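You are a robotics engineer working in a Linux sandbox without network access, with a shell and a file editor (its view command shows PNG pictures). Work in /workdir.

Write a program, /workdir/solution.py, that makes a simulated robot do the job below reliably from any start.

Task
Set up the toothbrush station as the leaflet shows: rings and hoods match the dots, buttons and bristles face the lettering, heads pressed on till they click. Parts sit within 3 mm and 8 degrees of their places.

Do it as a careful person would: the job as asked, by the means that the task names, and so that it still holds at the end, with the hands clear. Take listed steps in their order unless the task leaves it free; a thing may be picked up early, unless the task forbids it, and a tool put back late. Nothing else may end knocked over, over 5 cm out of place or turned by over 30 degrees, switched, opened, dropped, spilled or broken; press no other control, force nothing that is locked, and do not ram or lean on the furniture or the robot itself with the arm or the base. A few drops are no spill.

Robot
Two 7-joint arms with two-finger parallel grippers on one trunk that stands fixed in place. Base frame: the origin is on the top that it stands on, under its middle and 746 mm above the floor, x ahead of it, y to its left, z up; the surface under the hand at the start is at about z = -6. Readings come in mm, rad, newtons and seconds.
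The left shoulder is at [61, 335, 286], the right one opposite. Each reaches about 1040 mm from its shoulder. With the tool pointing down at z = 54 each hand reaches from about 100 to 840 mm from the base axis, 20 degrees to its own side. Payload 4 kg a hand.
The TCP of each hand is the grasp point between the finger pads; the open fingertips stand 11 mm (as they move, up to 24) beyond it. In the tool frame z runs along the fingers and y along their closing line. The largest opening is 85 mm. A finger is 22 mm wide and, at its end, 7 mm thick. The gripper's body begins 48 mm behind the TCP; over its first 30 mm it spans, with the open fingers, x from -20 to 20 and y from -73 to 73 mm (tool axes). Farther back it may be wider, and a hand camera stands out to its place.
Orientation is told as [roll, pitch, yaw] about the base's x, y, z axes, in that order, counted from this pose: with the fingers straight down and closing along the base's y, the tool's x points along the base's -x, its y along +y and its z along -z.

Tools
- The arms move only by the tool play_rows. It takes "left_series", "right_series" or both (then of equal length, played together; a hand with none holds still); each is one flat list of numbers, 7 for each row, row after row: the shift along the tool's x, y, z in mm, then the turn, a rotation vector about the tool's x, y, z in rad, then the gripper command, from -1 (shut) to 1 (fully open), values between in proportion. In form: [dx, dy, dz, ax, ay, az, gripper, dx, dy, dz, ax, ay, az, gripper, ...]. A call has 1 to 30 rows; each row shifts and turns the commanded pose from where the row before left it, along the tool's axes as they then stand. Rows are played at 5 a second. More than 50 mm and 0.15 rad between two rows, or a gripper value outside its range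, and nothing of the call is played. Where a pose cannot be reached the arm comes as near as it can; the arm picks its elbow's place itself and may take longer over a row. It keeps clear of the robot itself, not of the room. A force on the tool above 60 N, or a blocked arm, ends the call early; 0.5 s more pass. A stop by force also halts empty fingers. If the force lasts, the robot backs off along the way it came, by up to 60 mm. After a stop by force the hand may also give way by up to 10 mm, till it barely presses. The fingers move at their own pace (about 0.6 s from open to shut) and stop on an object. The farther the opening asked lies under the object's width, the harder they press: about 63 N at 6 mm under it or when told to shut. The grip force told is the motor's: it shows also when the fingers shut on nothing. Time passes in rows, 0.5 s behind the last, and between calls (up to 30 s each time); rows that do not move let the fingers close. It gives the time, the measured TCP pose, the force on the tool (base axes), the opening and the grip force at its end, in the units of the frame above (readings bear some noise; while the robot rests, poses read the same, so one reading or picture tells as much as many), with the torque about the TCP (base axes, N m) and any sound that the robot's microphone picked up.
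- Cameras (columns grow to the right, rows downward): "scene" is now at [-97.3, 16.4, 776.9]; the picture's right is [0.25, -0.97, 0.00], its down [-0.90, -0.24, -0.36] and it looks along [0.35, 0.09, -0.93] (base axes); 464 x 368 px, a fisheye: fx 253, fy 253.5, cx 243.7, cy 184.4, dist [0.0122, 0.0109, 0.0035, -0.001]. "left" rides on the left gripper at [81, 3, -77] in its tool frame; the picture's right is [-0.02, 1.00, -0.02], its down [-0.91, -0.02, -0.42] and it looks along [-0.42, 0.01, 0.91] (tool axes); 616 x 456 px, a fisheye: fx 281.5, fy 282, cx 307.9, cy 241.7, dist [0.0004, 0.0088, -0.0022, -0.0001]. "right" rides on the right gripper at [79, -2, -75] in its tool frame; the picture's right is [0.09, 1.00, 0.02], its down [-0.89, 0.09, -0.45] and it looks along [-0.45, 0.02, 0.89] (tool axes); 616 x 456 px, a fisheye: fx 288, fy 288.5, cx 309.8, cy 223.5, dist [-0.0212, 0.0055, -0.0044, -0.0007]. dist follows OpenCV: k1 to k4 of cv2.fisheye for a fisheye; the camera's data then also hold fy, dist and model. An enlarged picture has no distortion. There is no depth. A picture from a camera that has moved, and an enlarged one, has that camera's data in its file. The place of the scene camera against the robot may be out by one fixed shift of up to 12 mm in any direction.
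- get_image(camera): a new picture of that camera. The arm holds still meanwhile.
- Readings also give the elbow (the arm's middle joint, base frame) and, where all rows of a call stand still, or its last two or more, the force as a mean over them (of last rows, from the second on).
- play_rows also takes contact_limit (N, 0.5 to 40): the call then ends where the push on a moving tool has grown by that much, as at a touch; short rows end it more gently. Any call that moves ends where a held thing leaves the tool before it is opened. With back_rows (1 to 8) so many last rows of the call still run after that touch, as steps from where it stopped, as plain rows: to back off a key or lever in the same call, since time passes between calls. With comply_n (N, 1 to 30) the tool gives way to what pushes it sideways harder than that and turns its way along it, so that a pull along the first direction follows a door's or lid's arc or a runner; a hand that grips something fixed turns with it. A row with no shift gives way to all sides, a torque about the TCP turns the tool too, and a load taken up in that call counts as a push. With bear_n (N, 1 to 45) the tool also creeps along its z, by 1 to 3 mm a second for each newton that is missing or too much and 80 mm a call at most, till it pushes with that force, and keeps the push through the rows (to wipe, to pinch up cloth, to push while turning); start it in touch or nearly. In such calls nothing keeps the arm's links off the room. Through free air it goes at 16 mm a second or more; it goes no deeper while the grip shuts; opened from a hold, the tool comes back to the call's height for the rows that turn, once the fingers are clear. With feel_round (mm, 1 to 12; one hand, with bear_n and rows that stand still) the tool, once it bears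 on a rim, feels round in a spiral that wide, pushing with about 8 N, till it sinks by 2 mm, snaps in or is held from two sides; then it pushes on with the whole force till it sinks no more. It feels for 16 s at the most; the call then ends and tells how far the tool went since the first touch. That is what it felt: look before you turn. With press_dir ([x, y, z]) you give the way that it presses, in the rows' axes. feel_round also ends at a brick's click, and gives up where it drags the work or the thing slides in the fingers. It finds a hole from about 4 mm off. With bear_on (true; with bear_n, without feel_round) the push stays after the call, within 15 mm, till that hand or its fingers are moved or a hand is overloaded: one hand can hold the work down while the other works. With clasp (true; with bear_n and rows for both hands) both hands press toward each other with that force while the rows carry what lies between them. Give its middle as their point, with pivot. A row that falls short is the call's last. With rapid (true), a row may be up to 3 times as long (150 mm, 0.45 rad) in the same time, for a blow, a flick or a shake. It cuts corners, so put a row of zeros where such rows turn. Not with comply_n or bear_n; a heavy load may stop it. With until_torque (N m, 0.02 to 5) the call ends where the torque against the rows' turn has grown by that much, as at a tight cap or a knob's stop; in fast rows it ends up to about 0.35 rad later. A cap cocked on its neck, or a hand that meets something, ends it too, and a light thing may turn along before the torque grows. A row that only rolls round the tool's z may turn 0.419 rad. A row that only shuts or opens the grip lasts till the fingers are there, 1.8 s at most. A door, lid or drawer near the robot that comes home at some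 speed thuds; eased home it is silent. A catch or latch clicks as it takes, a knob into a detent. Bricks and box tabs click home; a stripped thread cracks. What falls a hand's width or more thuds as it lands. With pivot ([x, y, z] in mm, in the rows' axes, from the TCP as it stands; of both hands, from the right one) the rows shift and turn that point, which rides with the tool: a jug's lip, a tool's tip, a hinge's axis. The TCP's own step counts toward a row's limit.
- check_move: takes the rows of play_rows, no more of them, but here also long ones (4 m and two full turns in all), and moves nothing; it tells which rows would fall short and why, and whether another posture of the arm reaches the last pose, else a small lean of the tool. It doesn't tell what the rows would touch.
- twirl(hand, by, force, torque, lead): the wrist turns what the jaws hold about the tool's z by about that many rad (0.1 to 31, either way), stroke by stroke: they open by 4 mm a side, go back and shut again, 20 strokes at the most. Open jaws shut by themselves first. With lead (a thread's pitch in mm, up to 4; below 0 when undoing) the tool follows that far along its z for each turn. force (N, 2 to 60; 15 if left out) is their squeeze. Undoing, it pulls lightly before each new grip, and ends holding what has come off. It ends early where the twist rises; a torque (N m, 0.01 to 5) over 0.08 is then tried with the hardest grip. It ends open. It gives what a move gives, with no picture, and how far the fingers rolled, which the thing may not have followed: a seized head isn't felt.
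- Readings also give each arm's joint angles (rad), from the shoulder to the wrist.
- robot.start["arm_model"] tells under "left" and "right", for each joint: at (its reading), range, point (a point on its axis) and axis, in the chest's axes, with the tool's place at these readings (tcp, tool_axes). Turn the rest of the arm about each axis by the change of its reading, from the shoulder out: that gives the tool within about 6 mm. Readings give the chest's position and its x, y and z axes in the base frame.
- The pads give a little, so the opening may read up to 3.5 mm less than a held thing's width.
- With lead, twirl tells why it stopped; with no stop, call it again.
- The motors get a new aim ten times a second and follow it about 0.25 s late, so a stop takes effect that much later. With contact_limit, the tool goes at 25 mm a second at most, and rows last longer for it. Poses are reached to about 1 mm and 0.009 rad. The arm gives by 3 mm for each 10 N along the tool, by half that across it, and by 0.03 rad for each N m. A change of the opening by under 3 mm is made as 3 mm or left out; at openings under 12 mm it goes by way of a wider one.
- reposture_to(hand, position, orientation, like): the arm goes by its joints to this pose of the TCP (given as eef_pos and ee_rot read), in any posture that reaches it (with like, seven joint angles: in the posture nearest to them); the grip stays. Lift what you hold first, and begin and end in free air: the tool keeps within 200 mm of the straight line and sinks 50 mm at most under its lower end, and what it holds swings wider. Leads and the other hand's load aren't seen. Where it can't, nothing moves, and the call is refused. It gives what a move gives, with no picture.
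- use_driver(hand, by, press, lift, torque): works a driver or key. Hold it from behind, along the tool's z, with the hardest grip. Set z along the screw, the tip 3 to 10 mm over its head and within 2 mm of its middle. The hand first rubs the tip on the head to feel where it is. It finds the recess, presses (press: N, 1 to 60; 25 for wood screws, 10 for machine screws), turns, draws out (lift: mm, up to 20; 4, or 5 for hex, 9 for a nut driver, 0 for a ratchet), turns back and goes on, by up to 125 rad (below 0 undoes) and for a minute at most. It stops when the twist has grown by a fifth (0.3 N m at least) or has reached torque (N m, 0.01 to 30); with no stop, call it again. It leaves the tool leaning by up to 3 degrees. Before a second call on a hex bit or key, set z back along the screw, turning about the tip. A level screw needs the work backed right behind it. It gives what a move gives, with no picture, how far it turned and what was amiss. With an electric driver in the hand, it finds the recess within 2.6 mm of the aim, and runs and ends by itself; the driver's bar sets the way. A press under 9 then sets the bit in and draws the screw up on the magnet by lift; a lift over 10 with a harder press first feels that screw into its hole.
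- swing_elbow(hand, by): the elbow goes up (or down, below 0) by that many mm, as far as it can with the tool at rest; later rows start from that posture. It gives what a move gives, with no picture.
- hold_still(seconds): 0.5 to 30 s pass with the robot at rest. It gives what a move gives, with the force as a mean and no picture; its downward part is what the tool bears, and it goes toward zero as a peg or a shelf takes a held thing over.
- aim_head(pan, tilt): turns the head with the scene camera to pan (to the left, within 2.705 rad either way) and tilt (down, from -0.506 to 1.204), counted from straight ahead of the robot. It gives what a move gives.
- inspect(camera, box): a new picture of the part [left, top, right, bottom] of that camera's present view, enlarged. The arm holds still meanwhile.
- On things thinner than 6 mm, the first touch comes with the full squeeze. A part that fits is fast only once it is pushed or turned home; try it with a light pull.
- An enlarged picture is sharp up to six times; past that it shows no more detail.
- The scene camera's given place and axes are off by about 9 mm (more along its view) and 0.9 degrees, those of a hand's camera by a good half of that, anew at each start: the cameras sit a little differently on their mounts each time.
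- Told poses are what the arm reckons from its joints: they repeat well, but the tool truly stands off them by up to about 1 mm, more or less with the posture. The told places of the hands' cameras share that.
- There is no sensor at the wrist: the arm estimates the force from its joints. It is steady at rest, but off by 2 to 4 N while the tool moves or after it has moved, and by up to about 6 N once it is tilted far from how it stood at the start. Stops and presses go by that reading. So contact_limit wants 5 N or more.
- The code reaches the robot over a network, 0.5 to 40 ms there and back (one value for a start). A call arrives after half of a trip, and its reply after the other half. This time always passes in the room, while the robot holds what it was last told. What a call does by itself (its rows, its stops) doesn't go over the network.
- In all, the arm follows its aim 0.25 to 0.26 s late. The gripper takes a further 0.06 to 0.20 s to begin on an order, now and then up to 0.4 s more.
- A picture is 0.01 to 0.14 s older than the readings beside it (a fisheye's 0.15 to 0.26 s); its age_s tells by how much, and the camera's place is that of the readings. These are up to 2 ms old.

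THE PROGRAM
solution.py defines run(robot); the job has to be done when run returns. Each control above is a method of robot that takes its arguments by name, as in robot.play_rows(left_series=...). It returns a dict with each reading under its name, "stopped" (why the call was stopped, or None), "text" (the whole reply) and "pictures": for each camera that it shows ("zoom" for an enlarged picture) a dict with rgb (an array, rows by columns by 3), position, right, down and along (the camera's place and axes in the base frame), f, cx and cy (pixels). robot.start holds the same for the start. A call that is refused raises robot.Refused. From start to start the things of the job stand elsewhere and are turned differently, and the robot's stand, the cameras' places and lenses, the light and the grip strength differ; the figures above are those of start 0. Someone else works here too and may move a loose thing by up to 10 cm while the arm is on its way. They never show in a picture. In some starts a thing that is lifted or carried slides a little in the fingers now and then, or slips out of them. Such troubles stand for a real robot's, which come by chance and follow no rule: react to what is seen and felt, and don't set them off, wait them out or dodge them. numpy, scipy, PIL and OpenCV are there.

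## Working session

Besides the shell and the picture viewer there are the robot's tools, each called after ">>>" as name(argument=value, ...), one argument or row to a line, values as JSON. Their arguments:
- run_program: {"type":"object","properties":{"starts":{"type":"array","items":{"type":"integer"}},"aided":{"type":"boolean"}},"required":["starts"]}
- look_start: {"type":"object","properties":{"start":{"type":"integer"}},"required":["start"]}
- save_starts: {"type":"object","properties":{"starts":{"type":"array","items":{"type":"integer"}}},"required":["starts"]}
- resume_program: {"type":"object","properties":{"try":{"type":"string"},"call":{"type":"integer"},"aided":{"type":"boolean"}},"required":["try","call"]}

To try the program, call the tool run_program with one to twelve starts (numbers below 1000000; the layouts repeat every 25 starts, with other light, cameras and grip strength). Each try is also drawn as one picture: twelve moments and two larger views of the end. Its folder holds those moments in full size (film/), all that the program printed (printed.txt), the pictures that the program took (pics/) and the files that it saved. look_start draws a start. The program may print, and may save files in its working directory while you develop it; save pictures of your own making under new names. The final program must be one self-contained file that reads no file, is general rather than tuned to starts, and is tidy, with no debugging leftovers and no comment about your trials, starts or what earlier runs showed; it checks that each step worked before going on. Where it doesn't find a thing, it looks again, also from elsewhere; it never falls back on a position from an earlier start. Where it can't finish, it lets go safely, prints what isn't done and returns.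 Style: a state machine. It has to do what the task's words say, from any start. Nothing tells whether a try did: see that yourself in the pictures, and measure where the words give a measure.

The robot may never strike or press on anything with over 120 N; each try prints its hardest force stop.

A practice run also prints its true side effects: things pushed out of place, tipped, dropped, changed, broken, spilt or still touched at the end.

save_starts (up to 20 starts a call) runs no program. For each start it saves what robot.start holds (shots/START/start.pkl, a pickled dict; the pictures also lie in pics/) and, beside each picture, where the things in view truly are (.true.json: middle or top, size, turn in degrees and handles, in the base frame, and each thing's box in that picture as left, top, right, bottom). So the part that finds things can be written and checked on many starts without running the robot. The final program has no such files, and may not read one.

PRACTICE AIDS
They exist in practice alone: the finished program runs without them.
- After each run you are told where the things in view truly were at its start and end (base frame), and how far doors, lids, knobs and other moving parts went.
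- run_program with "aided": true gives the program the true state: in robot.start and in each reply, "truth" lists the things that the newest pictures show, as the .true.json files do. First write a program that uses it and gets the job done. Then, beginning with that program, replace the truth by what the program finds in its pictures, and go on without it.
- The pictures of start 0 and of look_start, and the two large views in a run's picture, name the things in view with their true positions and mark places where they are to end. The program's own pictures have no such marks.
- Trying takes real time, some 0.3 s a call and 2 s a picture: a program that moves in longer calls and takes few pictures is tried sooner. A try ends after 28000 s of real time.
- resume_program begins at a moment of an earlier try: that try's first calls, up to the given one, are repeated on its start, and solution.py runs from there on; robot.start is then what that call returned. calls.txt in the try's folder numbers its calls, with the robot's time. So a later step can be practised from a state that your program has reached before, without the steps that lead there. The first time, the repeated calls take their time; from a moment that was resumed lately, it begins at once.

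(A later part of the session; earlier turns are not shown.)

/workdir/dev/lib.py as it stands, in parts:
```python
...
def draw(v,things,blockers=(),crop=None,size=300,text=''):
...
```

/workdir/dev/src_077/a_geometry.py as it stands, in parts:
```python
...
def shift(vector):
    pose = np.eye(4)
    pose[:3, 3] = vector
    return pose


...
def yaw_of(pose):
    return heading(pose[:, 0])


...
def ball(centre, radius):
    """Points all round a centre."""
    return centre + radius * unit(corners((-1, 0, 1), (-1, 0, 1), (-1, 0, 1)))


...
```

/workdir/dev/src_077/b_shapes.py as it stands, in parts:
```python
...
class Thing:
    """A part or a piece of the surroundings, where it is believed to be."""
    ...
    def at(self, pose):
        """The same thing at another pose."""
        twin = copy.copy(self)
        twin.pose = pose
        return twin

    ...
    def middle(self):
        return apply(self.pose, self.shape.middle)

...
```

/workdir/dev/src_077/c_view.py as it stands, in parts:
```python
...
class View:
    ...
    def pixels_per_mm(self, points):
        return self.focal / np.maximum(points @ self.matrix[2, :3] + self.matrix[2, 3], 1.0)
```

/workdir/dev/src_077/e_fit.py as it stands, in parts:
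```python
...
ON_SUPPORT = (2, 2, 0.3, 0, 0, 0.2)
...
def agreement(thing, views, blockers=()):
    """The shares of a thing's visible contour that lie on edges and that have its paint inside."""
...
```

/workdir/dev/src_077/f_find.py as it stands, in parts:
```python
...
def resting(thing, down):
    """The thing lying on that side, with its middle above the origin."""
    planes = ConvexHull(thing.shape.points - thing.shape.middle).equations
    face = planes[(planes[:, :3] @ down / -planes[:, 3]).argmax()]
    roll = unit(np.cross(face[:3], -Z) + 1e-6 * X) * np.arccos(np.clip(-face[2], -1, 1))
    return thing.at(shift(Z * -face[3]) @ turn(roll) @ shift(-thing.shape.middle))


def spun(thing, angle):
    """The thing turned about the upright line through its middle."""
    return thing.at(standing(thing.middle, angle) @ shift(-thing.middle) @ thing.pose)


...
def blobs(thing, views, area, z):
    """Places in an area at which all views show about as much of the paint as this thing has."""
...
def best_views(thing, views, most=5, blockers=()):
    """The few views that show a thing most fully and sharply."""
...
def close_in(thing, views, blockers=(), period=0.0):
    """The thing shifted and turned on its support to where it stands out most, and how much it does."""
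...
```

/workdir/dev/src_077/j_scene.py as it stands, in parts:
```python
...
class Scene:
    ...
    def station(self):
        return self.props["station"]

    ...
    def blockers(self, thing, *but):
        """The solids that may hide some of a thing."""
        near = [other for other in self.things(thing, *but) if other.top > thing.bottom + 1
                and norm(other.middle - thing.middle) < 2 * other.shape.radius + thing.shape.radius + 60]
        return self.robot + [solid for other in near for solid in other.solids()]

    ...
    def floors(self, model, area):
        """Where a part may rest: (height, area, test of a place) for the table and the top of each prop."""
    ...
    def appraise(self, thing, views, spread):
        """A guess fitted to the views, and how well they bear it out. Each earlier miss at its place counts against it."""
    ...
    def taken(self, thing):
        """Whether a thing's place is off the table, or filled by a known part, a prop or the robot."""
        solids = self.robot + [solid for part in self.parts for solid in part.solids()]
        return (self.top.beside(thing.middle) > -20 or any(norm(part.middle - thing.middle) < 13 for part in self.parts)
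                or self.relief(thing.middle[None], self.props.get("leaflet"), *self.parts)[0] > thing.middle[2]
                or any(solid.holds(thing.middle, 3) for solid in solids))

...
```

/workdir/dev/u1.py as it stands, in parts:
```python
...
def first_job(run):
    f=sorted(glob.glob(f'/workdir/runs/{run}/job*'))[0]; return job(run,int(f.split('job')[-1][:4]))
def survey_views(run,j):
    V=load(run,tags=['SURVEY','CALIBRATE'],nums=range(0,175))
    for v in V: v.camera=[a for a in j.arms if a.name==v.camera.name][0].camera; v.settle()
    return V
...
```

```bash
cd /workdir && sed -n 1,512p src/k_job.py
```

```text
# ---------------------------------------------------------------- the job

STEPS = (("timer", "tray"), ("beaker",), ("handle",), ("ring",), ("head",), ("hood",))
# How far a part goes into or over its host, how far short of that it is already caught by it,
# from how far above it is aimed, and how far under its width the fingers are told to shut.
Handling = collections.namedtuple("Handling", "entry slack hover squeeze")
HANDLING = {"timer": Handling(22, 10, 20, 5), "tray": Handling(22, 10, 20, 5), "beaker": Handling(22, 10, 20, 5),
            "handle": Handling(22, 10, 65, 8), "ring": Handling(33, 7, 18, 4), "head": Handling(24, 19, 20, 11),
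            "hood": Handling(25, 10, 20, 4)}
HEAD_POSES = ((0.0, 1.05), (0.5, 0.9), (-0.5, 0.9), (0.0, 0.7))  # pan and tilt
ELBOW_ROOM = 330  # an arm that stands nearer to the back wall could strike what hangs there
# Camera places over a hand's half of the table and over the rest of it (x, y, azimuth).
LOOKOUTS = ((170, 460, QUARTER), (430, 410, 0.0), (410, 130, 0.0), (170, 110, -QUARTER))
FURTHER_LOOKOUTS = ((230, -90, -0.8), (480, 20, 0.0), (780, 30, 0.0), (780, 280, 0.0), (620, 260, QUARTER))
# Camera places toward a spot (distance, azimuth, tilt).
CLOSE_LOOKS = ((330, -2.6, -0.1), (380, -QUARTER, 0.2), (290, -0.2, -0.42), (320, 1.2, -0.1))
SEARCH_LOOKS = ((400, -2.6, -0.1), (430, -QUARTER, 0.1), (380, -0.2, -0.42), (400, 1.2, -0.1))
FRONT_LOOKS = ((320, -2.6, 0.2), (320, -3.5, 0.2))
ALL_ROUND = tuple((330, azimuth, 0.15) for azimuth in np.arange(-3, 5) * np.pi / 4)
TILES = corners((-510, -255, 0, 255, 510), (-230, 20, 270), [25])  # round the station
SURE, LIKELY = 0.95, 0.75  # ratings of a find
EASY = 6                   # the cost up to which a hold is an easy one
PROUD = 8                  # about how far a part stands out, at the least, if it hasn't gone home
MOST_TRIES = 14
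MOST_SHIFTS = 4
MOST_MISSES = 6
MOST_STAGES = 12
MOST_SURVEYS = 6
MOST_HALTS = 40

State = enum.Enum("State", "LOCATE PREPARE SURVEY CALIBRATE FIND CHOOSE EXAMINE APPROACH GRASP TWIST WRENCH LIFT CARRY "
                           "AIM INSERT PRESS RELEASE VERIFY INSPECT SEARCH RECOVER FINISH DONE")


class Seat:
    """A part's place, at an offset from its host: the station, or the part in the seat below."""

    def __init__(self, kind, offset, colour=None, below=None, after=None):
        self.kind = kind
        self.offset = np.array(offset, float)
        self.position = self.offset + (below.position if below else 0)
        self.colour = colour
        self.below = below
        self.after = after or below
        self.part = None
        self.inspected = False
        self.tries = 0

    def __str__(self):
        return f"{self.colour} {self.kind}" if self.colour else self.kind

    @property
    def ready(self):
        return self.part is None and self.tries < MOST_TRIES and (self.after is None or self.after.part is not None)

    @property
    def fresh(self):
        """Whether this is a well whose part is yet to be inspected. Such a part is held to the tightest limits."""
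        return not self.below and not self.inspected

    @property
    def covered(self):
        """The part that lies between the fingers as this seat's part is put over it."""
        return self.below.part if self.kind == "hood" else None

    def takes(self, part):
        return (part.kind, part.colour) == (self.kind, self.colour)

    def stack(self):
        """The seats under this one, and this one."""
        return (self.after.stack() if self.after else []) + [self]

    def goal(self, station):
        on_part = self.below and self.below.part
        return standing(on_part.point(self.offset) if on_part else station.point(self.position), yaw_of(station.pose))

    def holds(self, part, station):
        """Whether a part sits well in this seat. A ring on a handle can make that look a little higher than it is."""
        goal, handle = self.goal(station), self.kind == "handle"
        off = part.middle - part.at(goal).middle
        askew = wrap(yaw_of(part.pose) - yaw_of(goal), 2 * np.pi / SYMMETRY[self.kind]) * (SYMMETRY[self.kind] <= 2)
        return (norm(off[:2]) < (2.9 if self.fresh else 4) and abs(off[2]) < (5 if handle else 2.9)
                and max(abs(askew), lean_of(part.pose)) < (0.07 if handle and self.fresh else 0.12))

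    def bed(self, station):
        """A part that sits well stands upright at its seat's height, more exactly than a picture tells."""
        self.part.pose = standing((*self.part.point((0, 0, self.part.shape.middle[2]))[:2], self.goal(station)[2, 3]),
                                  yaw_of(self.part.pose))


def seats_for(colours):
    """All seats in the leaflet's order, for the dots' colours from left to right."""
    wells = [Seat(kind, (*at, WELL_FLOOR)) for kind, at, _ in WELLS]
    handles = [seat for seat in wells if seat.kind == "handle"]
    rings = [Seat("ring", (0, 0, 128), colours[COLUMNS.index(seat.offset[0])], seat) for seat in handles]
    heads = [Seat("head", (0, 0, 137.3), None, ring.below, ring) for ring in rings]
    hoods = [Seat("hood", (0, -4.25, 52.3), ring.colour, head) for ring, head in zip(rings, heads)]
    return wells + rings + heads + hoods


class Job:
    """The state machine. Each state is the method of its name, which returns the next state."""

    def __init__(self, robot):
        self.robot = robot
        self.arms = [Arm(robot, name) for name in ("left", "right")]
        self.workers = self.arms  # those that have room to work
        self.arm = self.arms[0]  # the arm at work; the other one is parked
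        self.scene = None
        self.seats = []
        self.move = None         # the planned Move of a part
        self.seat = None         # the seat that it goes to; None if it is only set down
        self.held = None         # its pose in the tool's frame while it is gripped
        self.origin = None       # its pose when it was lifted
        self.goal = None         # the pose at which it is to be let go
        self.lost = []           # parts that are no longer where they were
        self.examined = set()    # the handles of which it is known how they are turned
        self.clicked = set()     # the heads that were heard to click
        self.views = []          # those of the latest survey
        self.shifts = collections.Counter()  # how often each part has been moved other than to its seat
        self.pressing = ()       # the step for which room has just been made
        self.surveys = 0
        self.halts = 0
        self.misses = 0

    def run(self):
        """A state that is cut short, by the robot or by pictures that allow no fit, leads to RECOVER."""
        state = State.LOCATE
        while state is not State.DONE:
            try:
                state = getattr(self, state.name.lower())()
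            except (Halted, self.robot.Refused, ValueError, cv2.error):
                self.halts += 1
                state = State.RECOVER if self.halts < MOST_HALTS else State.FINISH

    # -------- getting about

    def other(self, arm):
        return self.arms[arm is self.arms[0]]

    def parking(self, arm):
        """Where a hand waits: out of the other one's way, with the station in its camera's field."""
        y = np.clip(self.scene.station.middle[1] + arm.side * 380, -500, 400)
        return hand_pose((280, y, 365), arm.side * QUARTER, 0.33) if arm in self.workers else arm.aim

    def stow(self, arm):
        """Stretches an arm out along the wall for good, so that its elbow stays low, and turns its camera to the station."""
        station = self.scene.station
        x = apply(inverse(station.pose), arm.shoulder)[0]
        goal = station.pose @ hand_pose((x - np.sign(x) * 560, 290, 370), QUARTER, 0.2)
        arm.move(shift((goal - arm.aim)[:3, 3]) @ arm.aim)
        arm.raise_elbow()
        roll = wrap(arm.joints[6] + yaw_of(inverse(arm.aim) @ goal)) - arm.joints[6]
        arm.move(*(arm.aim @ turn(Z * roll * share) for share in (1 / 3, 2 / 3)), goal)

    def nearer(self, spot):
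        return self.workers[-int(spot[1] < self.scene.station.middle[1])]

    def park(self, arm):
        if apart(arm.aim, self.parking(arm), 5, 0.1):
            arm.move(arm.arc(arm.aim)[0])
            arm.swing(self.parking(arm))

    def engage(self, arm):
        self.park(self.other(arm))
        self.arm = arm

    def travel(self, goal, *load):
        """Brings the tool over all things to above a goal; higher while a tall part is unaccounted for.

        A load is carried low, and as little as may be over places from which it would be hard to get back."""
        arm, scene = self.arm, self.scene
        body = np.vstack([hand_skin(round(opening))[::5] for opening in (arm.opening, arm.asked)]
                         + [apply(self.held, part.shape.points) for part in load])
        prisms = scene.prisms(*load)[len(scene.robot):]
        least = scene.table + max([45 if load else 105] + [2 * SHAPES[kind].radius + 30 for kind, _ in self.missing()])
        direct, *others = [route(arm, goal, body, prisms, least, via)
                           for via in (scene.courses(arm.aim[:3, 3], goal[:3, 3]) if load else [()])]
        others = [poses for poses in others if all(arm.posture(pose) is not None for pose in poses)]
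        arm.follow(min([direct, *others], key=lambda poses: scene.risk(poses, body)), bool(load))

    def look_round(self, spot, radius, looks, ahead=0.0):
        """Views of a spot from those of several sides, counted from the azimuth ahead, that the hand can get to."""
        arm, views, prisms = self.arm, [], self.obstacles(self.arm)
        for distance, azimuth, tilt in looks:
            straight = arm.viewpoint(spot, distance, ahead + arm.side * azimuth, tilt)
            lens = (straight @ arm.mount)[:3, 3]
            for pose in (standing(lens, aside) @ shift(-lens) @ straight for aside in (0, 0.6, -0.6, 1.2, -1.2)):
                if strain(arm, pose) < np.inf and not crowding(apply(pose, hand_skin(round(FULL_OPENING))), prisms):
                    arm.move(arm.arc(pose)[0])
                    arm.asked = FULL_OPENING
                    arm.follow([*arm.arc(pose), pose])
                    views.append(arm.look(ball(spot, radius)))
                    break
        return views

    # -------- keeping track of the parts

    def loose(self):
        return [part for part in self.scene.parts if all(seat.part is not part for seat in self.seats)]

    def unexamined(self):
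        return [part for part in self.loose() if part.kind == "handle" and part not in self.examined]

    def missing(self):
        """How many parts of each (kind, colour) are still to be found."""
        return (collections.Counter((seat.kind, seat.colour) for seat in self.seats)
                - collections.Counter((part.kind, part.colour) for part in self.scene.parts))

    def find_seated(self, views):
        """Sees whether a missing part of a brush has dropped into its seat."""
        station = self.scene.station
        for seat in self.seats:
            if seat.below and seat.tries and seat.ready and self.missing()[seat.kind, seat.colour]:
                rating, part = self.scene.appraise(Thing(seat.kind, station.scale, seat.goal(station), seat.colour), views, ON_SHAFT)
                if rating > SURE:
                    seat.part, seat.inspected = part, False
                    self.scene.parts.append(part)

    def find_missing(self, views, area, enough=SURE):
        """Looks for the missing parts in views: first for those that stand or lie flat, then for any other.

        Once a part has been lost and may lean anyhow, a flat guess has to be very good to end the search.
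        Returns the leads to those that are still missing."""
        scene, rated = self.scene, collections.defaultdict(list)
        self.find_seated(views)
        for stage, least in enumerate((SURE if scene.vacated else LIKELY, SURE, enough)):
            for (kind, colour), count in sorted(self.missing().items(), key=lambda item: -SHAPES[item[0][0]].radius):
                model = Thing(kind, scene.station.scale, np.eye(4), colour)
                if stage < 2:
                    sides = SIDES[kind] if stage else (-Z, *SIDES[kind]) if kind == "hood" else (-Z,)
                    guesses, spread = scene.flat_guesses(model, count, views, area, sides), ON_SUPPORT
                else:
                    guesses, spread = [*scene.leaning_guesses(model, views), *strays(model, views, area, scene.relief)], ANY_WAY
                rated[kind, colour] += scene.rate(guesses, views, spread)
                for part in scene.adopt(rated[kind, colour], count, least, views):
                    may_be_racked = "rack" not in scene.props or part.bottom > scene.table + 3
                    if kind == "handle" and lean_of(part.pose) < 0.1 and may_be_racked and not scene.rack_of(part):
                        scene.find_rack(part, views)
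        return [lead for key in self.missing() for lead in scene.leads(rated[key])]

    def look_near(self, thing, enough):
        """If the like of a thing is missing, looks round its place from close by. Returns further leads."""
        if not self.missing()[thing.kind, thing.colour]:
            return []
        spot = thing.middle * (1, 1, 0)
        self.engage(self.nearer(spot))
        area = np.clip(area_round(spot[None], 190), *self.scene.area)
        return self.find_missing(self.look_round(spot, 170, SEARCH_LOOKS), area, enough)

    def lose(self, part):
        self.scene.parts.remove(part)
        self.lost.append(part)
        self.scene.vacated.append(part.middle)
        return State.SEARCH

    def holding(self):
        return self.arm.opening > max(self.arm.asked + 1, self.move.width - 5)

    @property
    def place(self):
        """The tool's pose that brings the held part to its goal."""
        return self.goal @ inverse(self.held)

    # -------- planning

    def obstacles(self, arm, *but):
        other = self.other(arm)
        parked = Prism(np.vstack([outline(800, 100, at=spot) for spot in (other.shoulder, self.parking(other)[:, 3])]))
        return self.scene.prisms(*but) + self.scene.walls + [parked]

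    def plan(self, part, goals, *but, **options):
        return plan_move(part, goals, {arm: self.obstacles(arm, part, *but) for arm in self.workers}, **options)

    def can_pick(self, part, limit, *but, coming=()):
        """Whether a hand can take a part at a cost under a limit, with some things gone and these prisms added."""
        obstacles = {arm: [*self.obstacles(arm, part, *but), *coming] for arm in self.workers}
        return any(best_hold(arm, part, grasp, obstacles[arm]).cost < limit for grasp in grasps_of(part, True) for arm in obstacles)

    def candidates(self, seat):
        """The loose parts for a seat. One that lies across it or is nearly in it is the only one."""
        spot = seat.goal(self.scene.station)[:3, 3]
        parts = [part for part in self.loose() if seat.takes(part)]
        return [part for part in parts if Prism(part.points()).beside(spot) < 15 and part.top > spot[2]] or parts

    def jam(self, part):
        rack = self.scene.rack_of(part) if part.kind == "handle" else None
        return untwist(part, rack) if rack else 0.0

    def plan_twist(self, seat):
        """A Move that frees a handle in the rack, while the others still weigh that down. A stubborn one waits for room."""
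        parts = self.candidates(seat)
        for part in parts:
            if self.jam(part) and self.shifts[part] < 2 * (1 + len(COLUMNS) - len(parts)):
                goal = spun(part, self.jam(part)).pose
                if self.shifts[part]:
                    yield from sorted(self.plan_wrench(part, goal), key=lambda move: move.cost + move.brace.cost)
                yield self.plan(part, [goal])

    def plan_wrench(self, part, goal):
        """Moves that turn a handle in its socket while the other hand holds the rack by another one, arms uncrossed."""
        scene = self.scene
        for arm, helper in itertools.permutations(self.workers, 2):
            move = plan_move(part, [goal], {arm: scene.prisms(part) + scene.walls})
            for other in scene.parts if move else ():
                if other.kind == "handle" and scene.rack_of(other) and (other.middle - part.middle)[1] * helper.side > 30:
                    hand = [Prism(apply(pose, solid.points), 12) for pose in (move.pick, move.goal @ move.grasp)
                            for solid in BODY_SOLIDS + finger_solids(move.opening)]
                    brace = plan_move(other, [other.pose], {helper: scene.prisms(other) + scene.walls + hand})
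                    if brace:
                        yield move._replace(brace=brace)

    def plan_seating(self, seat):
        """The best Move of a part straight into a seat."""
        moves = [self.plan(part, [seat.goal(self.scene.station)], seat.covered) for part in self.candidates(seat)]
        yield from sorted(filter(None, moves), key=lambda move: (abs(self.jam(move.part)), move.cost))

    def plan_detour(self, seat):
        """A Move of a part to a free spot: one from where it can be brought on to a seat, or else any."""
        for part in self.candidates(seat):
            lying = lean_of(part.pose) > 0.3
            stops = self.scene.free_poses(part, (-Z, *SIDES[part.kind]) if lying else (-Z,))
            yield self.plan(part, [seat.goal(self.scene.station)], seat.covered, stops=stops)
            if lying and self.shifts[part] < MOST_SHIFTS:
                yield from self.plan_aside(part)

    def plan_aside(self, part):
        """A Move of a part to a free spot. Before a handle leaves the rack, those that jam there are freed."""
        if self.scene.rack_of(part):
            yield from self.plan_twist(next(seat for seat in self.seats if seat.takes(part)))
        yield self.plan(part, self.scene.free_poses(part, [-part.pose[2, :3]]), seating=False)

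    def plan_clearing(self, seat):
        """A Move that takes a neighbour out of the way of a part for a seat; at need one that is seated already."""
        seated = [other.part for other in self.seats if other.part and other.kind in ("timer", "tray", "beaker")]
        for part in self.candidates(seat):
            loose = sorted(self.loose(), key=lambda other: -norm(other.middle - part.middle))
            near = [other for other in seated + loose[:-1] if self.shifts[other] < MOST_SHIFTS
                    and norm(other.middle - part.middle) < part.shape.radius + 2 * other.shape.radius + 50]
            for limit in (EASY, np.inf):
                if self.can_pick(part, limit, *near):
                    for other in list(near):
                        if self.can_pick(part, limit, *(rest for rest in near if rest is not other)):
                            near.remove(other)
                    yield from itertools.chain.from_iterable(map(self.plan_aside, near[::-1]))

    def plan_ahead(self, _):
        """A Move that takes a part from where a hand will hardly get at it once more seats are filled."""
        station, loose = self.scene.station, self.loose()
        for part in loose:
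            if Prism(station.points()).beside(part.middle) < 100 and part.bottom < self.scene.table + 4 and self.shifts[part] < 2:
                last = max(index for index, seat in enumerate(self.seats) if seat.kind == part.kind)
                coming = [Prism(solid.points) for seat in self.seats[:last + 1] if not seat.part and self.candidates(seat) != [part]
                          for solid in Thing(seat.kind, station.scale, seat.goal(station)).solids()]
                if coming and any(not self.can_pick(part, limit + 2, *loose, coming=coming) and self.can_pick(part, limit, *loose)
                                  for limit in (EASY, np.inf)):
                    yield from self.plan_aside(part)

    # -------- states

    def locate(self):
        """The head, or else a hand, finds the station roughly. That tells where the walls are, before the arms go anywhere."""
        camera = Camera("scene", self.robot.start["pictures"]["scene"])
        spots = corners((280, 500), (-160, 0, 160), [30])
        for pan, tilt in HEAD_POSES:
            self.robot.aim_head(pan=pan, tilt=tilt)
            lens = inverse(told_pose(self.robot.get_image(camera="scene")["pictures"]["scene"]))
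            boxes = [camera.box(apply(lens, ball(spot, 260))) for spot in spots]
            station = find_station([View(camera, self.robot.inspect(camera="scene", box=box)["pictures"]["zoom"]) for box in boxes])
            if station:
                return self.settle_in(station)
        station = find_station([arm.look(ball(spot, 180)) for arm in self.arms for spot in spots])
        return self.settle_in(station) if station else State.FINISH

    def settle_in(self, station):
        """Lays the scene out round a station and picks the arms that have room to work there."""
        self.scene = Scene(station, [arm.shoulder for arm in self.arms])
        self.workers = [arm for arm in self.arms if self.scene.walls[0].beside(arm.shoulder) > ELBOW_ROOM]
        return State.PREPARE if self.workers and self.surveys < MOST_SURVEYS else State.FINISH

    def prepare(self):
        """Raises the hands and parks them."""
        for arm in self.arms:
            arm.walls = self.scene.walls
            arm.move(at_height(arm.aim, max(arm.aim[2, 3], 330)))
            if arm in self.workers:
                arm.move(shift((320, arm.shoulder[1], 350) - arm.aim[:3, 3]) @ arm.aim)
            else:
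                self.stow(arm)
        self.park(self.arm)
        return State.SURVEY

    def survey(self):
        """The hands look over the table, each time from somewhat different places."""
        swerve = 0.15 * ((self.surveys + 1) // 2) * (-1) ** self.surveys
        bias, tiles = self.scene.top.centre[1] / 1000, apply(self.scene.station.pose, TILES)
        self.surveys += 1
        self.views = []
        for arm in self.workers:
            self.engage(arm)
            self.park(arm)
            for x, y, azimuth in LOOKOUTS + FURTHER_LOOKOUTS * (len(self.workers) == 1):
                spot = np.array([x, (arm.side + bias) * y, 0.0])
                for view in self.look_round(spot, 400, [(440, azimuth, -0.42)], swerve):
                    self.views += [view] + [arm.look(tile + corners((-150, 150), (-150, 150), [0])) for tile in tiles if arm.faces(tile)]
        return State.FIND if self.seats else State.CALIBRATE

    def calibrate(self):
        """Finds the station exactly. Its dots, seen from all round, show how the hands' cameras sit."""
        again = State.SURVEY if self.surveys < MOST_SURVEYS else State.FINISH
        station = find_station(self.views)
        if not station:
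            return again
        if apart(station.pose, self.scene.station.pose, 120, 0.3):
            return self.settle_in(station)
        spot = station.point(DOTS.mean(0))
        for arm in self.arms[::-1]:
            if arm in self.workers:
                self.engage(arm)
                self.views += self.look_round(spot, 115, CLOSE_LOOKS)
            else:
                self.views.append(arm.look(ball(spot, 115)))
        for reach in (20, 5):
            sightings = read_dots(self.views, station, reach)
            if len({(view.camera, index) for view, index, *_ in sightings}) < len(self.arms) * len(DOTS):
                return again
            station, misfit = fit_cameras(sightings, station)
        if misfit > 2:
            return again
        balance(self.views, station)
        self.scene.props["station"] = station
        self.seats = seats_for(dot_colours(sightings))
        return State.FIND

    def find(self):
        """Finds the props and the parts in the survey's views."""
        self.park(self.arm)
        self.scene.find_top(self.views)
        self.scene.find_leaflet(self.views)
        self.scene.find_board(self.views)
        views, self.views = self.views, []
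        for lead in self.find_missing(views, self.scene.area):
            self.look_near(lead, LIKELY)
        return State.CHOOSE

    def choose(self):
        """Plans the next move of the first step that isn't done. Each step is inspected before the next.

        A part for which there is no move is looked at anew."""
        for kinds in (self.pressing, *STEPS):
            seats = [seat for seat in self.seats if seat.kind in kinds]
            ready = [seat for seat in seats if seat.ready]
            if ready and "handle" in kinds and self.unexamined():
                return State.EXAMINE
            planners = self.plan_twist, self.plan_seating, self.plan_detour, self.plan_clearing
            for planner, seat in (*zip([self.plan_ahead], ready), *itertools.product(planners, ready)):
                self.move = next(filter(None, planner(seat)), None)
                if self.move and self.move.part in self.unexamined():
                    return State.EXAMINE
                if self.move:
                    self.seat = None if apart(self.move.goal, seat.goal(self.scene.station), 1, 4) else seat
                    seat.tries += planner in (self.plan_seating, self.plan_detour)
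                    self.shifts[self.move.part] += self.seat is None
                    self.pressing = kinds if planner == self.plan_clearing else ()
                    return State.WRENCH if self.move.brace else State.APPROACH
            if any(seat.part and not seat.inspected for seat in seats):
                return State.INSPECT
            if any(self.missing()[seat.kind, seat.colour] for seat in ready) and self.surveys < MOST_SURVEYS:
                return State.SURVEY
            for seat in ready:
                for part in self.candidates(seat):
                    if self.scene.misses_at(part) < 2:
                        seat.tries += 1
                        return self.lose(part)
        return State.FINISH

    def examine(self):
        """Looks at loose handles from all round to see how they and their rack are turned."""
        first = self.unexamined()[0]
        parts = [part for part in self.unexamined() if norm(part.middle - first.middle) < 200]
        self.examined.update(parts)
        spot = np.mean([part.middle for part in parts], 0)
        self.engage(self.nearer(spot))
        views = self.look_round(spot, max(norm(part.middle - spot) for part in parts) + 80, ALL_ROUND)
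        for part in parts if views else ():
            part.pose = oriented(part, views, self.scene.blockers(part)).pose
        if views and self.scene.rack_of(first):
            self.scene.find_rack(first, views)
        return State.CHOOSE

    def approach(self):
        """Comes down over the part, looking twice whether it and its neighbours are still there."""
        arm, part = self.move.arm, self.move.part
        self.engage(arm)
        arm.asked = self.move.opening
        planned = self.move.pick
        self.travel(planned)
        views = [arm.look(ball(part.middle, 120))]
        for other in self.loose():
            if norm(other.middle - part.middle) < 180 and not self.scene.misses_at(other) and self.scene.gone(other, views[0]):
                return self.lose(other)
        self.scene.track(part, views, ON_SUPPORT)
        if apart(planned, self.move.pick, 9, 0.25):
            return State.CHOOSE
        arm.move(shift(Z * self.move.clearance) @ self.move.pick, speed=100, settle=2)
        views.append(arm.look(ball(part.middle, part.shape.radius + 12)))
        if part.kind != "handle":
            part.pose = oriented(part, views, self.scene.blockers(part)).pose
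        if not self.scene.track(part, views, NEARBY):
            return self.lose(part)
        return State.CHOOSE if apart(planned, self.move.pick, 9, 0.25) else State.GRASP
```

```bash
cd /workdir && sed -n 512,800p src/k_job.py; cat dev/lib.py
```

```text
    def grasp(self):
        """Shuts the fingers on the part; their opening has to be its width then."""
        arm, part, pick = self.arm, self.move.part, self.move.pick
        above = shift(Z * self.move.clearance) @ pick
        arm.move(above, speed=50)
        arm.feel(pick)
        if (arm.pose - pick)[2, 3] < 3:
            arm.grip(self.move.width - HANDLING[part.kind].squeeze)
            if self.holding() and arm.opening < self.move.width + 2 + 18 * abs(pick[2, 1]):
                for seat in self.seats:
                    seat.part = None if seat.part is part else seat.part
                self.held = centred(inverse(arm.pose) @ part.pose @ self.move.spin, self.move.grasp)
                self.goal, self.origin = self.move.goal, arm.pose @ self.held
                self.misses = arm.clicks = 0
                if self.scene.rack_of(part.at(self.goal)):
                    return State.TWIST
                return State.LIFT if apart(self.origin, self.goal, 20, 0.3) else State.INSERT
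            arm.grip(self.move.opening)
        arm.failed.append(pick)
        arm.move(above, speed=60)
        return self.lose(part)

    def twist(self):
        """Turns a handle in its socket by stages, rocking it and pressing it down, for as long as the grip is good.

        A rack that goes along is turned back, which it does easily with the pressure off."""
        arm, part, props = self.arm, self.move.part, self.scene.props
        rack, foot = props["rack"], part.point((0, 0, 9))
        arm.failed.append(self.move.pick)
        for _ in range(MOST_STAGES):
            angle = wrap(yaw_of(self.goal) - yaw_of(arm.pose @ self.held))
            stages = int(abs(angle) / 0.25) + 1
            arm.bear(36)
            rock(arm, foot, rack.pose[:3, 0], 3, twist=angle / stages)
            arm.ease()
            self.scene.find_rack(part, [either.look(rack.points()) for either in self.arms])
            strayed = wrap(yaw_of(props["rack"].pose) - yaw_of(rack.pose))
            went_along = 0.05 < strayed * np.sign(angle) < 0.4
            if went_along:
                arm.move(standing(foot, -strayed) @ shift(-foot) @ arm.aim, turn_speed=0.3)
            if stages == 1 and not went_along or (self.place - arm.pose)[2, 3] > 28 or arm.opening > 30 * part.scale:
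                break
        return State.RELEASE

    def wrench(self):
        """Turns a stubborn handle in its socket, rocking it, while the other hand holds the rack."""
        part, rack = self.move.part, self.scene.props["rack"]
        self.examined.discard(part)
        moves = sorted((self.move, self.move.brace), key=lambda move: move.arm is not self.nearer(rack.middle))
        self.engage(moves[0].arm)
        with self.gripping(moves[0]), self.gripping(moves[1]):
            angle = wrap(yaw_of(self.move.goal) - yaw_of(part.pose))
            rock(self.move.arm, part.point((0, 0, 9)), rack.pose[:3, 0], 3 + int(15 * abs(angle)), twist=angle)
        return State.EXAMINE

    @contextlib.contextmanager
    def gripping(self, move):
        """Holds a thing for a while. Whatever happens, the hand lets go and is parked afterwards."""
        self.arm = arm = move.arm
        arm.asked = move.opening
        arm.failed.append(move.pick)
        try:
            self.travel(move.pick)
            arm.move(shift(Z * move.clearance) @ move.pick, speed=100, settle=2)
            arm.feel(move.pick)
            if (arm.pose - move.pick)[2, 3] < 3:
                arm.grip(move.width - 8)
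            if abs(arm.opening - move.width) > 5:
                raise Halted(arm.text)
            yield
        finally:
            arm.grip(move.opening)
            self.park(arm)

    def lift(self):
        """Raises the part. A handle is drawn by stages; if the rack comes along, it is put back and worked loose."""
        arm, part, start = self.arm, self.move.part, self.arm.aim
        rack = self.scene.rack_of(part)
        if not rack:
            arm.move(shift(Z * 30) @ start, speed=40)
            return State.CARRY if self.holding() else State.RECOVER
        if self.misses:
            rock(arm, part.point((0, 0, 9)), rack.pose[:3, 0], 12, rise=20, swivel=0.12)
        for rise in (24 if self.misses else 12, 40):
            arm.move(shift(Z * rise) @ start, speed=30, settle=1)
            part.pose = arm.pose @ self.held
            if not self.holding():
                return State.RECOVER
            views = [either.look(rack.points()) for either in self.arms]
            if self.scene.rack_rose(views, part, rise):
                arm.feel(start)
                part.pose = self.origin
                return self.miss(State.LIFT, 3)
        if self.misses:
            self.scene.find_rack(part.at(self.origin), views)
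        self.misses = 0
        return State.CARRY

    def carry(self):
        self.travel(self.place, self.move.part)
        return State.AIM if self.holding() else State.RECOVER

    def aim(self):
        """Hovers over the goal and sees how the part hangs in the fingers and where its host stands.

        A head that turns out to face the wrong way is set down again."""
        arm, part, seat = self.arm, self.move.part, self.seat
        handling = HANDLING[part.kind]
        arm.move(shift(Z * (handling.entry * part.scale + handling.hover)) @ self.place, speed=100, settle=2)
        part.pose = arm.pose @ self.held
        points = np.vstack([ball(part.middle, part.shape.radius + 5), ball(self.goal[:3, 3] + Z * 10, 38)])
        own, aside = arm.look(points), self.other(arm).look(points)
        if seat:
            host, play = (seat.below.part, HOST_PLAY) if seat.below else (self.scene.station, STATION_PLAY)
            blockers = self.scene.blockers(host) + arm.solids()
            host = fit(host, [own], play, blockers, shift(host.point(seat.offset)))
            aside = aligned(aside, host, STATION_PLAY, blockers)
            self.goal = standing(host.point(seat.offset), yaw_of(self.goal))
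        slid = [part.at(shift(Z * -drop) @ arm.pose @ turn(Y * angle) @ self.held)
                for drop in (0, 4, 8, 13) for angle in (0, -0.08, 0.08, -0.18, 0.18)]
        blockers = self.scene.blockers(part) + arm.solids()
        seen = best_fit(slid, [own, aside], IN_HAND, blockers, arm.pose)
        if agreement(seen, [own], blockers)[0] > 0.6:
            part.pose, self.held = seen.pose, inverse(arm.pose) @ seen.pose
        if seat and part.kind == "head" and banding(part.at(part.pose @ turn(Z * np.pi)), [own]) > banding(part, [own]) + 0.12:
            return self.miss(State.AIM, MOST_MISSES)
        unsure = unit(arm.pose[:3, 0] * (1, 1, 0))
        self.goal = shift(unsure * 1.5 * (self.misses // 2) * (-1) ** self.misses) @ self.goal
        return State.INSERT

    def insert(self):
        """Lowers the part till it is borne, or a well's floor slides it in the fingers. It has to have gone all the way."""
        arm, part = self.arm, self.move.part
        arm.move(at_height(self.place, max(arm.aim[2, 3], self.place[2, 3] + 4)), speed=25, turn_speed=0.2)
        borne = arm.feel(shift(Z * -9) @ self.place)
        short = (arm.pose - self.place)[2, 3]
        if not self.holding() or not self.seat:
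            return State.RELEASE
        if (borne or not self.seat.below) and short < HANDLING[part.kind].slack:
            return State.PRESS if part.kind == "head" else State.RELEASE
        return self.miss(State.AIM, 2 - borne) if apart(self.origin, self.goal, 20, 0.3) else State.RELEASE

    def miss(self, again, weight=1):
        """Counts a failed go. After too many, the part is set down: on a free spot, or where it came from."""
        self.misses += weight
        if self.misses < MOST_MISSES:
            return again
        arm, part = self.arm, self.move.part
        arm.failed.append(arm.pose)
        stuck = again is State.LIFT or not self.seat
        if self.seat and self.seat.after:
            self.seat.after.inspected = False
        self.seat, self.goal, self.misses = None, arm.pose @ self.held if stuck else self.origin, 0
        if stuck:
            return State.INSERT
        grasp, prisms, least = Grasp(0, inverse(self.held), self.move.width, False), self.obstacles(arm, part), np.inf
        for pose in self.scene.free_poses(part, [-Z]):
            hold = best_hold(arm, part.at(pose), grasp, prisms)
            if hold.cost < least:
                least, self.goal = hold.cost, pose @ hold.spin
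        return State.CARRY

    def press(self):
        """Pushes the head on, harder and harder, till it clicks. Without a click it doesn't count as home."""
        arm = self.arm
        with contextlib.suppress(Halted):
            for _ in range(32):
                if arm.force[2] > (12 if arm.clicks else 52):
                    break
                arm.move(shift(Z * -2) @ arm.aim, speed=12)
        if arm.clicks:
            self.clicked.add(self.move.part)
        if self.move.part not in self.clicked:
            self.goal = shift(Z * PROUD) @ self.goal
        arm.ease()
        return State.RELEASE

    def release(self):
        arm, part = self.arm, self.move.part
        girth = 2 * np.abs(apply(self.held, part.shape.points)[:, 1]).max()
        arm.grip((self.move.width if self.seat else girth) + 8)
        top = max(part.at(pose).top for pose in (arm.pose @ self.held, self.goal))
        part.pose, self.held = self.goal, None
        if self.seat:
            self.seat.part, self.seat.inspected = part, False
        self.examined.discard(part)
        arm.move(shift(Z * (top + 12 - lowest_point(arm.pose, arm.asked))) @ arm.aim, speed=80, settle=2)
        return State.EXAMINE if part.kind == "handle" and self.scene.rack_of(part) else State.VERIFY

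    def verify(self):
        """Sees whether the part stayed where it was let go."""
        part = self.move.part
        there = self.scene.track(part, [self.arm.look(ball(part.middle, part.shape.radius + 18))], NEARBY)
        if self.seat:
            return State.CHOOSE if there and self.seat.holds(part, self.scene.station) else State.INSPECT
        return State.CHOOSE if there else self.lose(part)

    def inspect(self):
        """Looks from the front at newly seated parts and at the brushes so far. A part that sits badly counts as loose."""
        station = self.scene.station
        stacks = [seat.stack() for seat in self.seats if seat.part and (seat.below or not seat.inspected)]
        captive = [seat.after for seat in self.seats if seat.part in self.clicked]
        seats = [seat for seat in self.seats if seat.part and seat not in captive and any(seat in stack for stack in stacks)]
        points = np.vstack([seat.part.points() for seat in seats] + [station.point(DOTS)])
        spot = (points.min(0) + points.max(0)) / 2
        views = []
        for arm in (self.arm, self.other(self.arm)):
            if len(views) < 2 and arm in self.workers:
                self.engage(arm)
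                views += self.look_round(spot, norm(points - spot).max() + 10, FRONT_LOOKS, yaw_of(station.pose) + QUARTER)
        views = [aligned(view, station, STATION_PLAY, self.scene.blockers(station)) for view in views]
        for seat in seats:
            part, blockers = seat.part, self.scene.blockers(seat.part)
            rises = (0,) if seat.inspected or part in self.clicked else (0, *np.linspace(PROUD, HANDLING[part.kind].entry, 5))
            tips = (0, -0.18, 0.18) if part.kind == "tray" else (0,)
            guesses = [part.at(shift(Z * rise) @ part.pose @ turn(Y * tip)) for tip in tips for rise in rises]
            seen = best_fit(guesses, views, ON_SHAFT if part.kind == "head" else IN_SEAT, blockers)
            if (part.kind == "handle" and not (seat.holds(seen, station) and shade(seen, views, blockers) > 0.2)
                    or part.kind == "head" and banding(seen, views, blockers) < -0.1):
                seen = fit(oriented(seen, views, blockers), views, IN_SEAT, blockers)
            part.pose = seen.pose
            if views and agreement(part, views, blockers)[0] < (0.72 if seat.fresh and not seat.holds(part, station) else 0.5):
                seat.part = None
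                self.lose(part)
            elif seat.holds(part, station):
                seat.bed(station)
            elif seat.tries < MOST_TRIES:
                seat.part = None
            seat.inspected = True
        return State.SEARCH if self.lost else State.CHOOSE

    def search(self):
        """Looks round where parts were last seen, and over the whole table if that doesn't do."""
        while self.lost:
            for lead in self.look_near(self.lost.pop(), SURE):
                self.look_near(lead, LIKELY)
        return State.SURVEY if self.missing() and self.surveys < MOST_SURVEYS else State.CHOOSE

    def recover(self):
        """Goes on after a move that was cut short or a part that left the fingers."""
        arm = self.arm
        if "the robot's body" in arm.text:
            arm.back_off()
        if not self.seats:
            return State.SURVEY if self.scene and self.surveys < MOST_SURVEYS else State.FINISH
        if self.held is None:
            if self.move:
                arm.failed.append(self.move.pick)
            return State.SEARCH if self.lost else State.CHOOSE
        arm.grip(arm.asked)
        if self.holding() and not self.scene.rack_of(self.move.part.at(arm.pose @ self.held)):
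            return self.miss(State.CARRY, 3)
        if self.holding():
            self.seat, self.goal = None, self.origin
            arm.failed.append(self.move.pick)
            arm.feel(self.place)
        if norm((arm.pose - self.place)[:2, 3]) < 8:
            return State.RELEASE
        self.move.part.pose, self.held = arm.pose @ self.held, None
        arm.grip(self.move.opening)
        return self.lose(self.move.part)

    def finish(self):
        """Sets down what is still held, takes the hands away and tells what isn't done."""
        with contextlib.suppress(Halted, self.robot.Refused):
            if self.held is not None:
                self.arm.feel(at_height(self.arm.aim, self.scene.table))
                self.arm.grip(self.move.opening)
            if self.scene:
                self.park(self.arm)
        undone = [str(seat) for seat in self.seats if not (seat.part and seat.holds(seat.part, self.scene.station))]
        if undone or not self.seats:
            print("Not in place:", ", ".join(undone) or "any part (no station seen)")
        else:
            print("The toothbrush station is set up.")
        return State.DONE


def run(robot):
    Job(robot).run()
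import glob,pickle,sys,time
sys.path.insert(0,'/workdir/dev')
for _f in sorted(glob.glob('/workdir/src/*.py')): exec(compile(open(_f).read(),_f,'exec'))
from pk import montage
np.set_printoptions(precision=2,suppress=True,linewidth=200)
def raw(run):
    return [pickle.load(open(f,'rb')) for f in sorted(glob.glob(f'/workdir/runs/{run}/v*.pkl'))]
def survey(i):
    V=raw(f'007_start{i}')[:36]; cams={}
    for v in V:
        if 'dist' in v['cam']: cams.setdefault(v['hand'],Camera(v['hand'],v['cam']))
    views=[]
    for v in V:
        if 'dist' not in v['cam']:
            w=View(cams[v['hand']],v['cam']); w.tag=v['tag']; w.read=v['read']; views.append(w)
    truth={}
    for v in V:
        for t in v['truth']: truth[(t['name'],tuple(np.round(np.array(t['centre'])/6)))]=t
    T=[]
    for t in truth.values():
        if not any(u['name']==t['name'] and norm(np.array(u['centre'])-t['centre'])<4 for u in T): T.append(t)
    return cams,views,T
_C={}
def load(run,tags=None,nums=None):
    out=[]
    for f in sorted(glob.glob(f'/workdir/runs/{run}/v*.pkl')):
        n=int(f[-8:-4])
        if nums is not None and n not in nums: continue
        d=pickle.load(open(f,'rb'))
        if tags is not None and not any(t in d['tag'] for t in tags): continue
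        d['cam']['rgb']=cv2.imdecode(d['cam']['rgb'],1)
        c=Camera.__new__(Camera); c.name=d['hand']; c.correction=d['correction']; c.white=d['white']; c.bias=d.get('bias',np.zeros(3)); c.joint_errors=d.get('je',np.zeros(7))
        v=View(c,d['cam'],[s.moved(d['pose']) for s in (PALM,*finger_solids(round(d['opening'])))],d['pose'][:3,3],d.get('twists',np.zeros((7,6)))); v.raw=d['cam']['rgb']; v.tag=d['tag']; v.number=n; v.truth=d['truth']; v.tool=d['pose']; v.opening=d['opening']; out.append(v)
    return out
def label(im,t):
    im=np.ascontiguousarray(im); cv2.putText(im,t,(5,24),0,0.8,(255,255,0),2); return im
def gain(im): return np.clip(im*(200/np.percentile(im,99)),0,255).astype(np.uint8)
def draw(v,things,blockers=(),crop=None,size=300,text=''):
    im=gain(v.raw); k=1; o=np.zeros(2)
    if crop is not None:
        u=v.project(crop); c=(u.min(0)+u.max(0))/2; h=np.ptp(u,axis=0).max()*0.6+6; k=size/(2*h); o=c-h
    else: k=size/im.shape[0]
    im=cv2.warpAffine(v.raw,np.array([[k,0,-o[0]*k],[0,k,-o[1]*k]]),(size,size),flags=cv2.INTER_LINEAR); im=gain(im)
    for t in things:
        e=contour(t,v,blockers)
        for u,p in zip((v.project(e.points)-o)*k,e.painted): cv2.circle(im,tuple((u*8).round().astype(int).tolist()),6,(255,0,255) if p else(0,255,255),-1,cv2.LINE_AA,3)
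    cv2.putText(im,text,(3,14),0,0.45,(255,255,0),1); return im
def tpose(t): return standing([t['centre'][0],t['centre'][1],t['foot_top_z'][0]],np.radians(t['yaw']))@shift((0,1.75*('head' in t['name']),0))
def tthing(t,s):
    w=t['name'].split(); return Thing(w[-1],s,tpose(t),w[0] if w[-1] in('ring','hood') else None)
def tri(obs):
    A=np.zeros((3,3)); b=np.zeros(3)
    for v,u in obs:
        d=unit(v.pose[:3,:3]@np.r_[(np.array(u)-v.centre)/v.focal,1]); M=np.eye(3)-np.outer(d,d); A+=M; b+=M@v.eye
    return np.linalg.solve(A,b)
def onz(v,u,z):
    d=v.pose[:3,:3]@np.r_[(np.array(u)-v.centre)/v.focal,1]; return v.eye+d*(z-v.eye[2])/d[2]
class _U(pickle.Unpickler):
    def persistent_load(s,n): return globals()[n]
Scene.vacated=[]
def job(run,n): return _U(open(glob.glob(f'/workdir/runs/{run}/job{n:04d}_*.pkl')[0],'rb')).load()
_job0=job
def job(run,n):
    j=_job0(run,n); fix_old(j); return j
def fix_old(j):
    if j.scene and not hasattr(j,'workers'):
        j.workers=j.arms; s=j.scene; s.walls=[]
        c=s.top.centre if hasattr(s,'top') else None
        y=yaw_of(s.station.pose)
        s.lay_top(s.station.pose@shift(Y*60) if c is None else standing((*c,s.table),y+wrap(heading(s.top.axes[:,0])-y,QUARTER)))
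        for a in j.arms: a.walls=s.walls
```

```bash
cd /workdir/dev && cat > u2.py <<'EOF'
from u1 import *
run='079_start313'; j=first_job(run); V=survey_views(run,j)
parts=list(j.scene.parts)
j.scene.parts=[p for p in parts if not (p.colour=='yellow')]
s=j.scene
print(len(V), s.table, s.station.scale)
model=resting(Thing('hood',s.station.scale,np.eye(4),'yellow'),-Z)
for z,within,bears in s.floors(model,s.area):
    print(z,[ (b[:2].round(), bears(b)) for b in blobs(model,V,within,z)][:8])
t=model.at(shift((153,-328,s.table))@model.pose)
print('taken',s.taken(t))
bv=best_views(t,V,5,s.robot)
print([(v.number,round(v.pixels_per_mm(t.middle),2)) for v in bv])
t2,so=close_in(t,bv,s.blockers(t),np.pi)
print(t2.middle,np.degrees(yaw_of(t2.pose)),so)
for a in np.arange(0,180,20):
    r=s.appraise(spun(t2,np.radians(a)),V,ON_SUPPORT); print(a,round(r.rating,2),r.thing.middle.round(1),round(np.degrees(yaw_of(r.thing.pose))), [round(agreement(r.thing,[v],s.blockers(r.thing))[0],2) for v in bv])
r=s.appraise(t2,V,ON_SUPPORT)
cv2.imwrite('/workdir/pics/a.png',np.hstack([draw(v,[r.thing],crop=ball(r.thing.middle,30),size=230,text='%d'%v.number) for v in bv])[...,::-1])
EOF
python u2.py
```

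```text
52 -4.882552100326415 0.9515518305082422
-4.882552100326415 [(array([ 153., -326.]), True), (array([ 308., -281.]), True), (array([343., 146.]), False), (array([683., 119.]), True), (array([473.,  19.]), False), (array([693., 279.]), False)]
27.470210136953824 [(array([341., 144.]), np.True_), (array([466.,  31.]), np.False_)]
5.117447899673585 [(array([ 154., -326.]), np.False_), (array([ 307., -281.]), np.True_)]
18.43046774712552 []
taken False
[(64, np.float64(1.91)), (61, np.float64(0.62)), (70, np.float64(0.62)), (89, np.float64(0.62)), (50, np.float64(0.52))]
[ 154.5  -331.      8.91] 34.72526432873388 0.3626236409212636
0 0.65 [ 153.2 -330.6    8.9] 40 [np.float64(0.5), np.float64(0.54), np.float64(0.58), np.float64(0.43), np.float64(0.59)]
20 0.6 [ 153.8 -330.6    9. ] 54 [np.float64(0.5), np.float64(0.52), np.float64(0.54), np.float64(0.39), np.float64(0.55)]
40 0.58 [ 153.8 -330.4    9. ] 68 [np.float64(0.44), np.float64(0.53), np.float64(0.51), np.float64(0.4), np.float64(0.55)]
60 0.82 [ 153.5 -329.5    8.9] 105 [np.float64(0.6), np.float64(0.67), np.float64(0.57), np.float64(0.51), np.float64(0.61)]
80 0.87 [ 153.1 -329.5    8.9] 122 [np.float64(0.84), np.float64(0.7), np.float64(0.58), np.float64(0.54), np.float64(0.63)]
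100 0.78 [ 153.4 -330.1    9. ] 129 [np.float64(0.75), np.float64(0.69), np.float64(0.51), np.float64(0.51), np.float64(0.6)]
120 0.72 [ 153.2 -329.7    8.9] 151 [np.float64(0.45), np.float64(0.67), np.float64(0.53), np.float64(0.53), np.float64(0.64)]
140 0.71 [ 153.4 -330.     8.9] 171 [np.float64(0.38), np.float64(0.6), np.float64(0.5), np.float64(0.44), np.float64(0.6)]
160 0.69 [ 153.8 -330.1    8.9] -167 [np.float64(0.43), np.float64(0.5), np.float64(0.52), np.float64(0.45), np.float64(0.59)]
```

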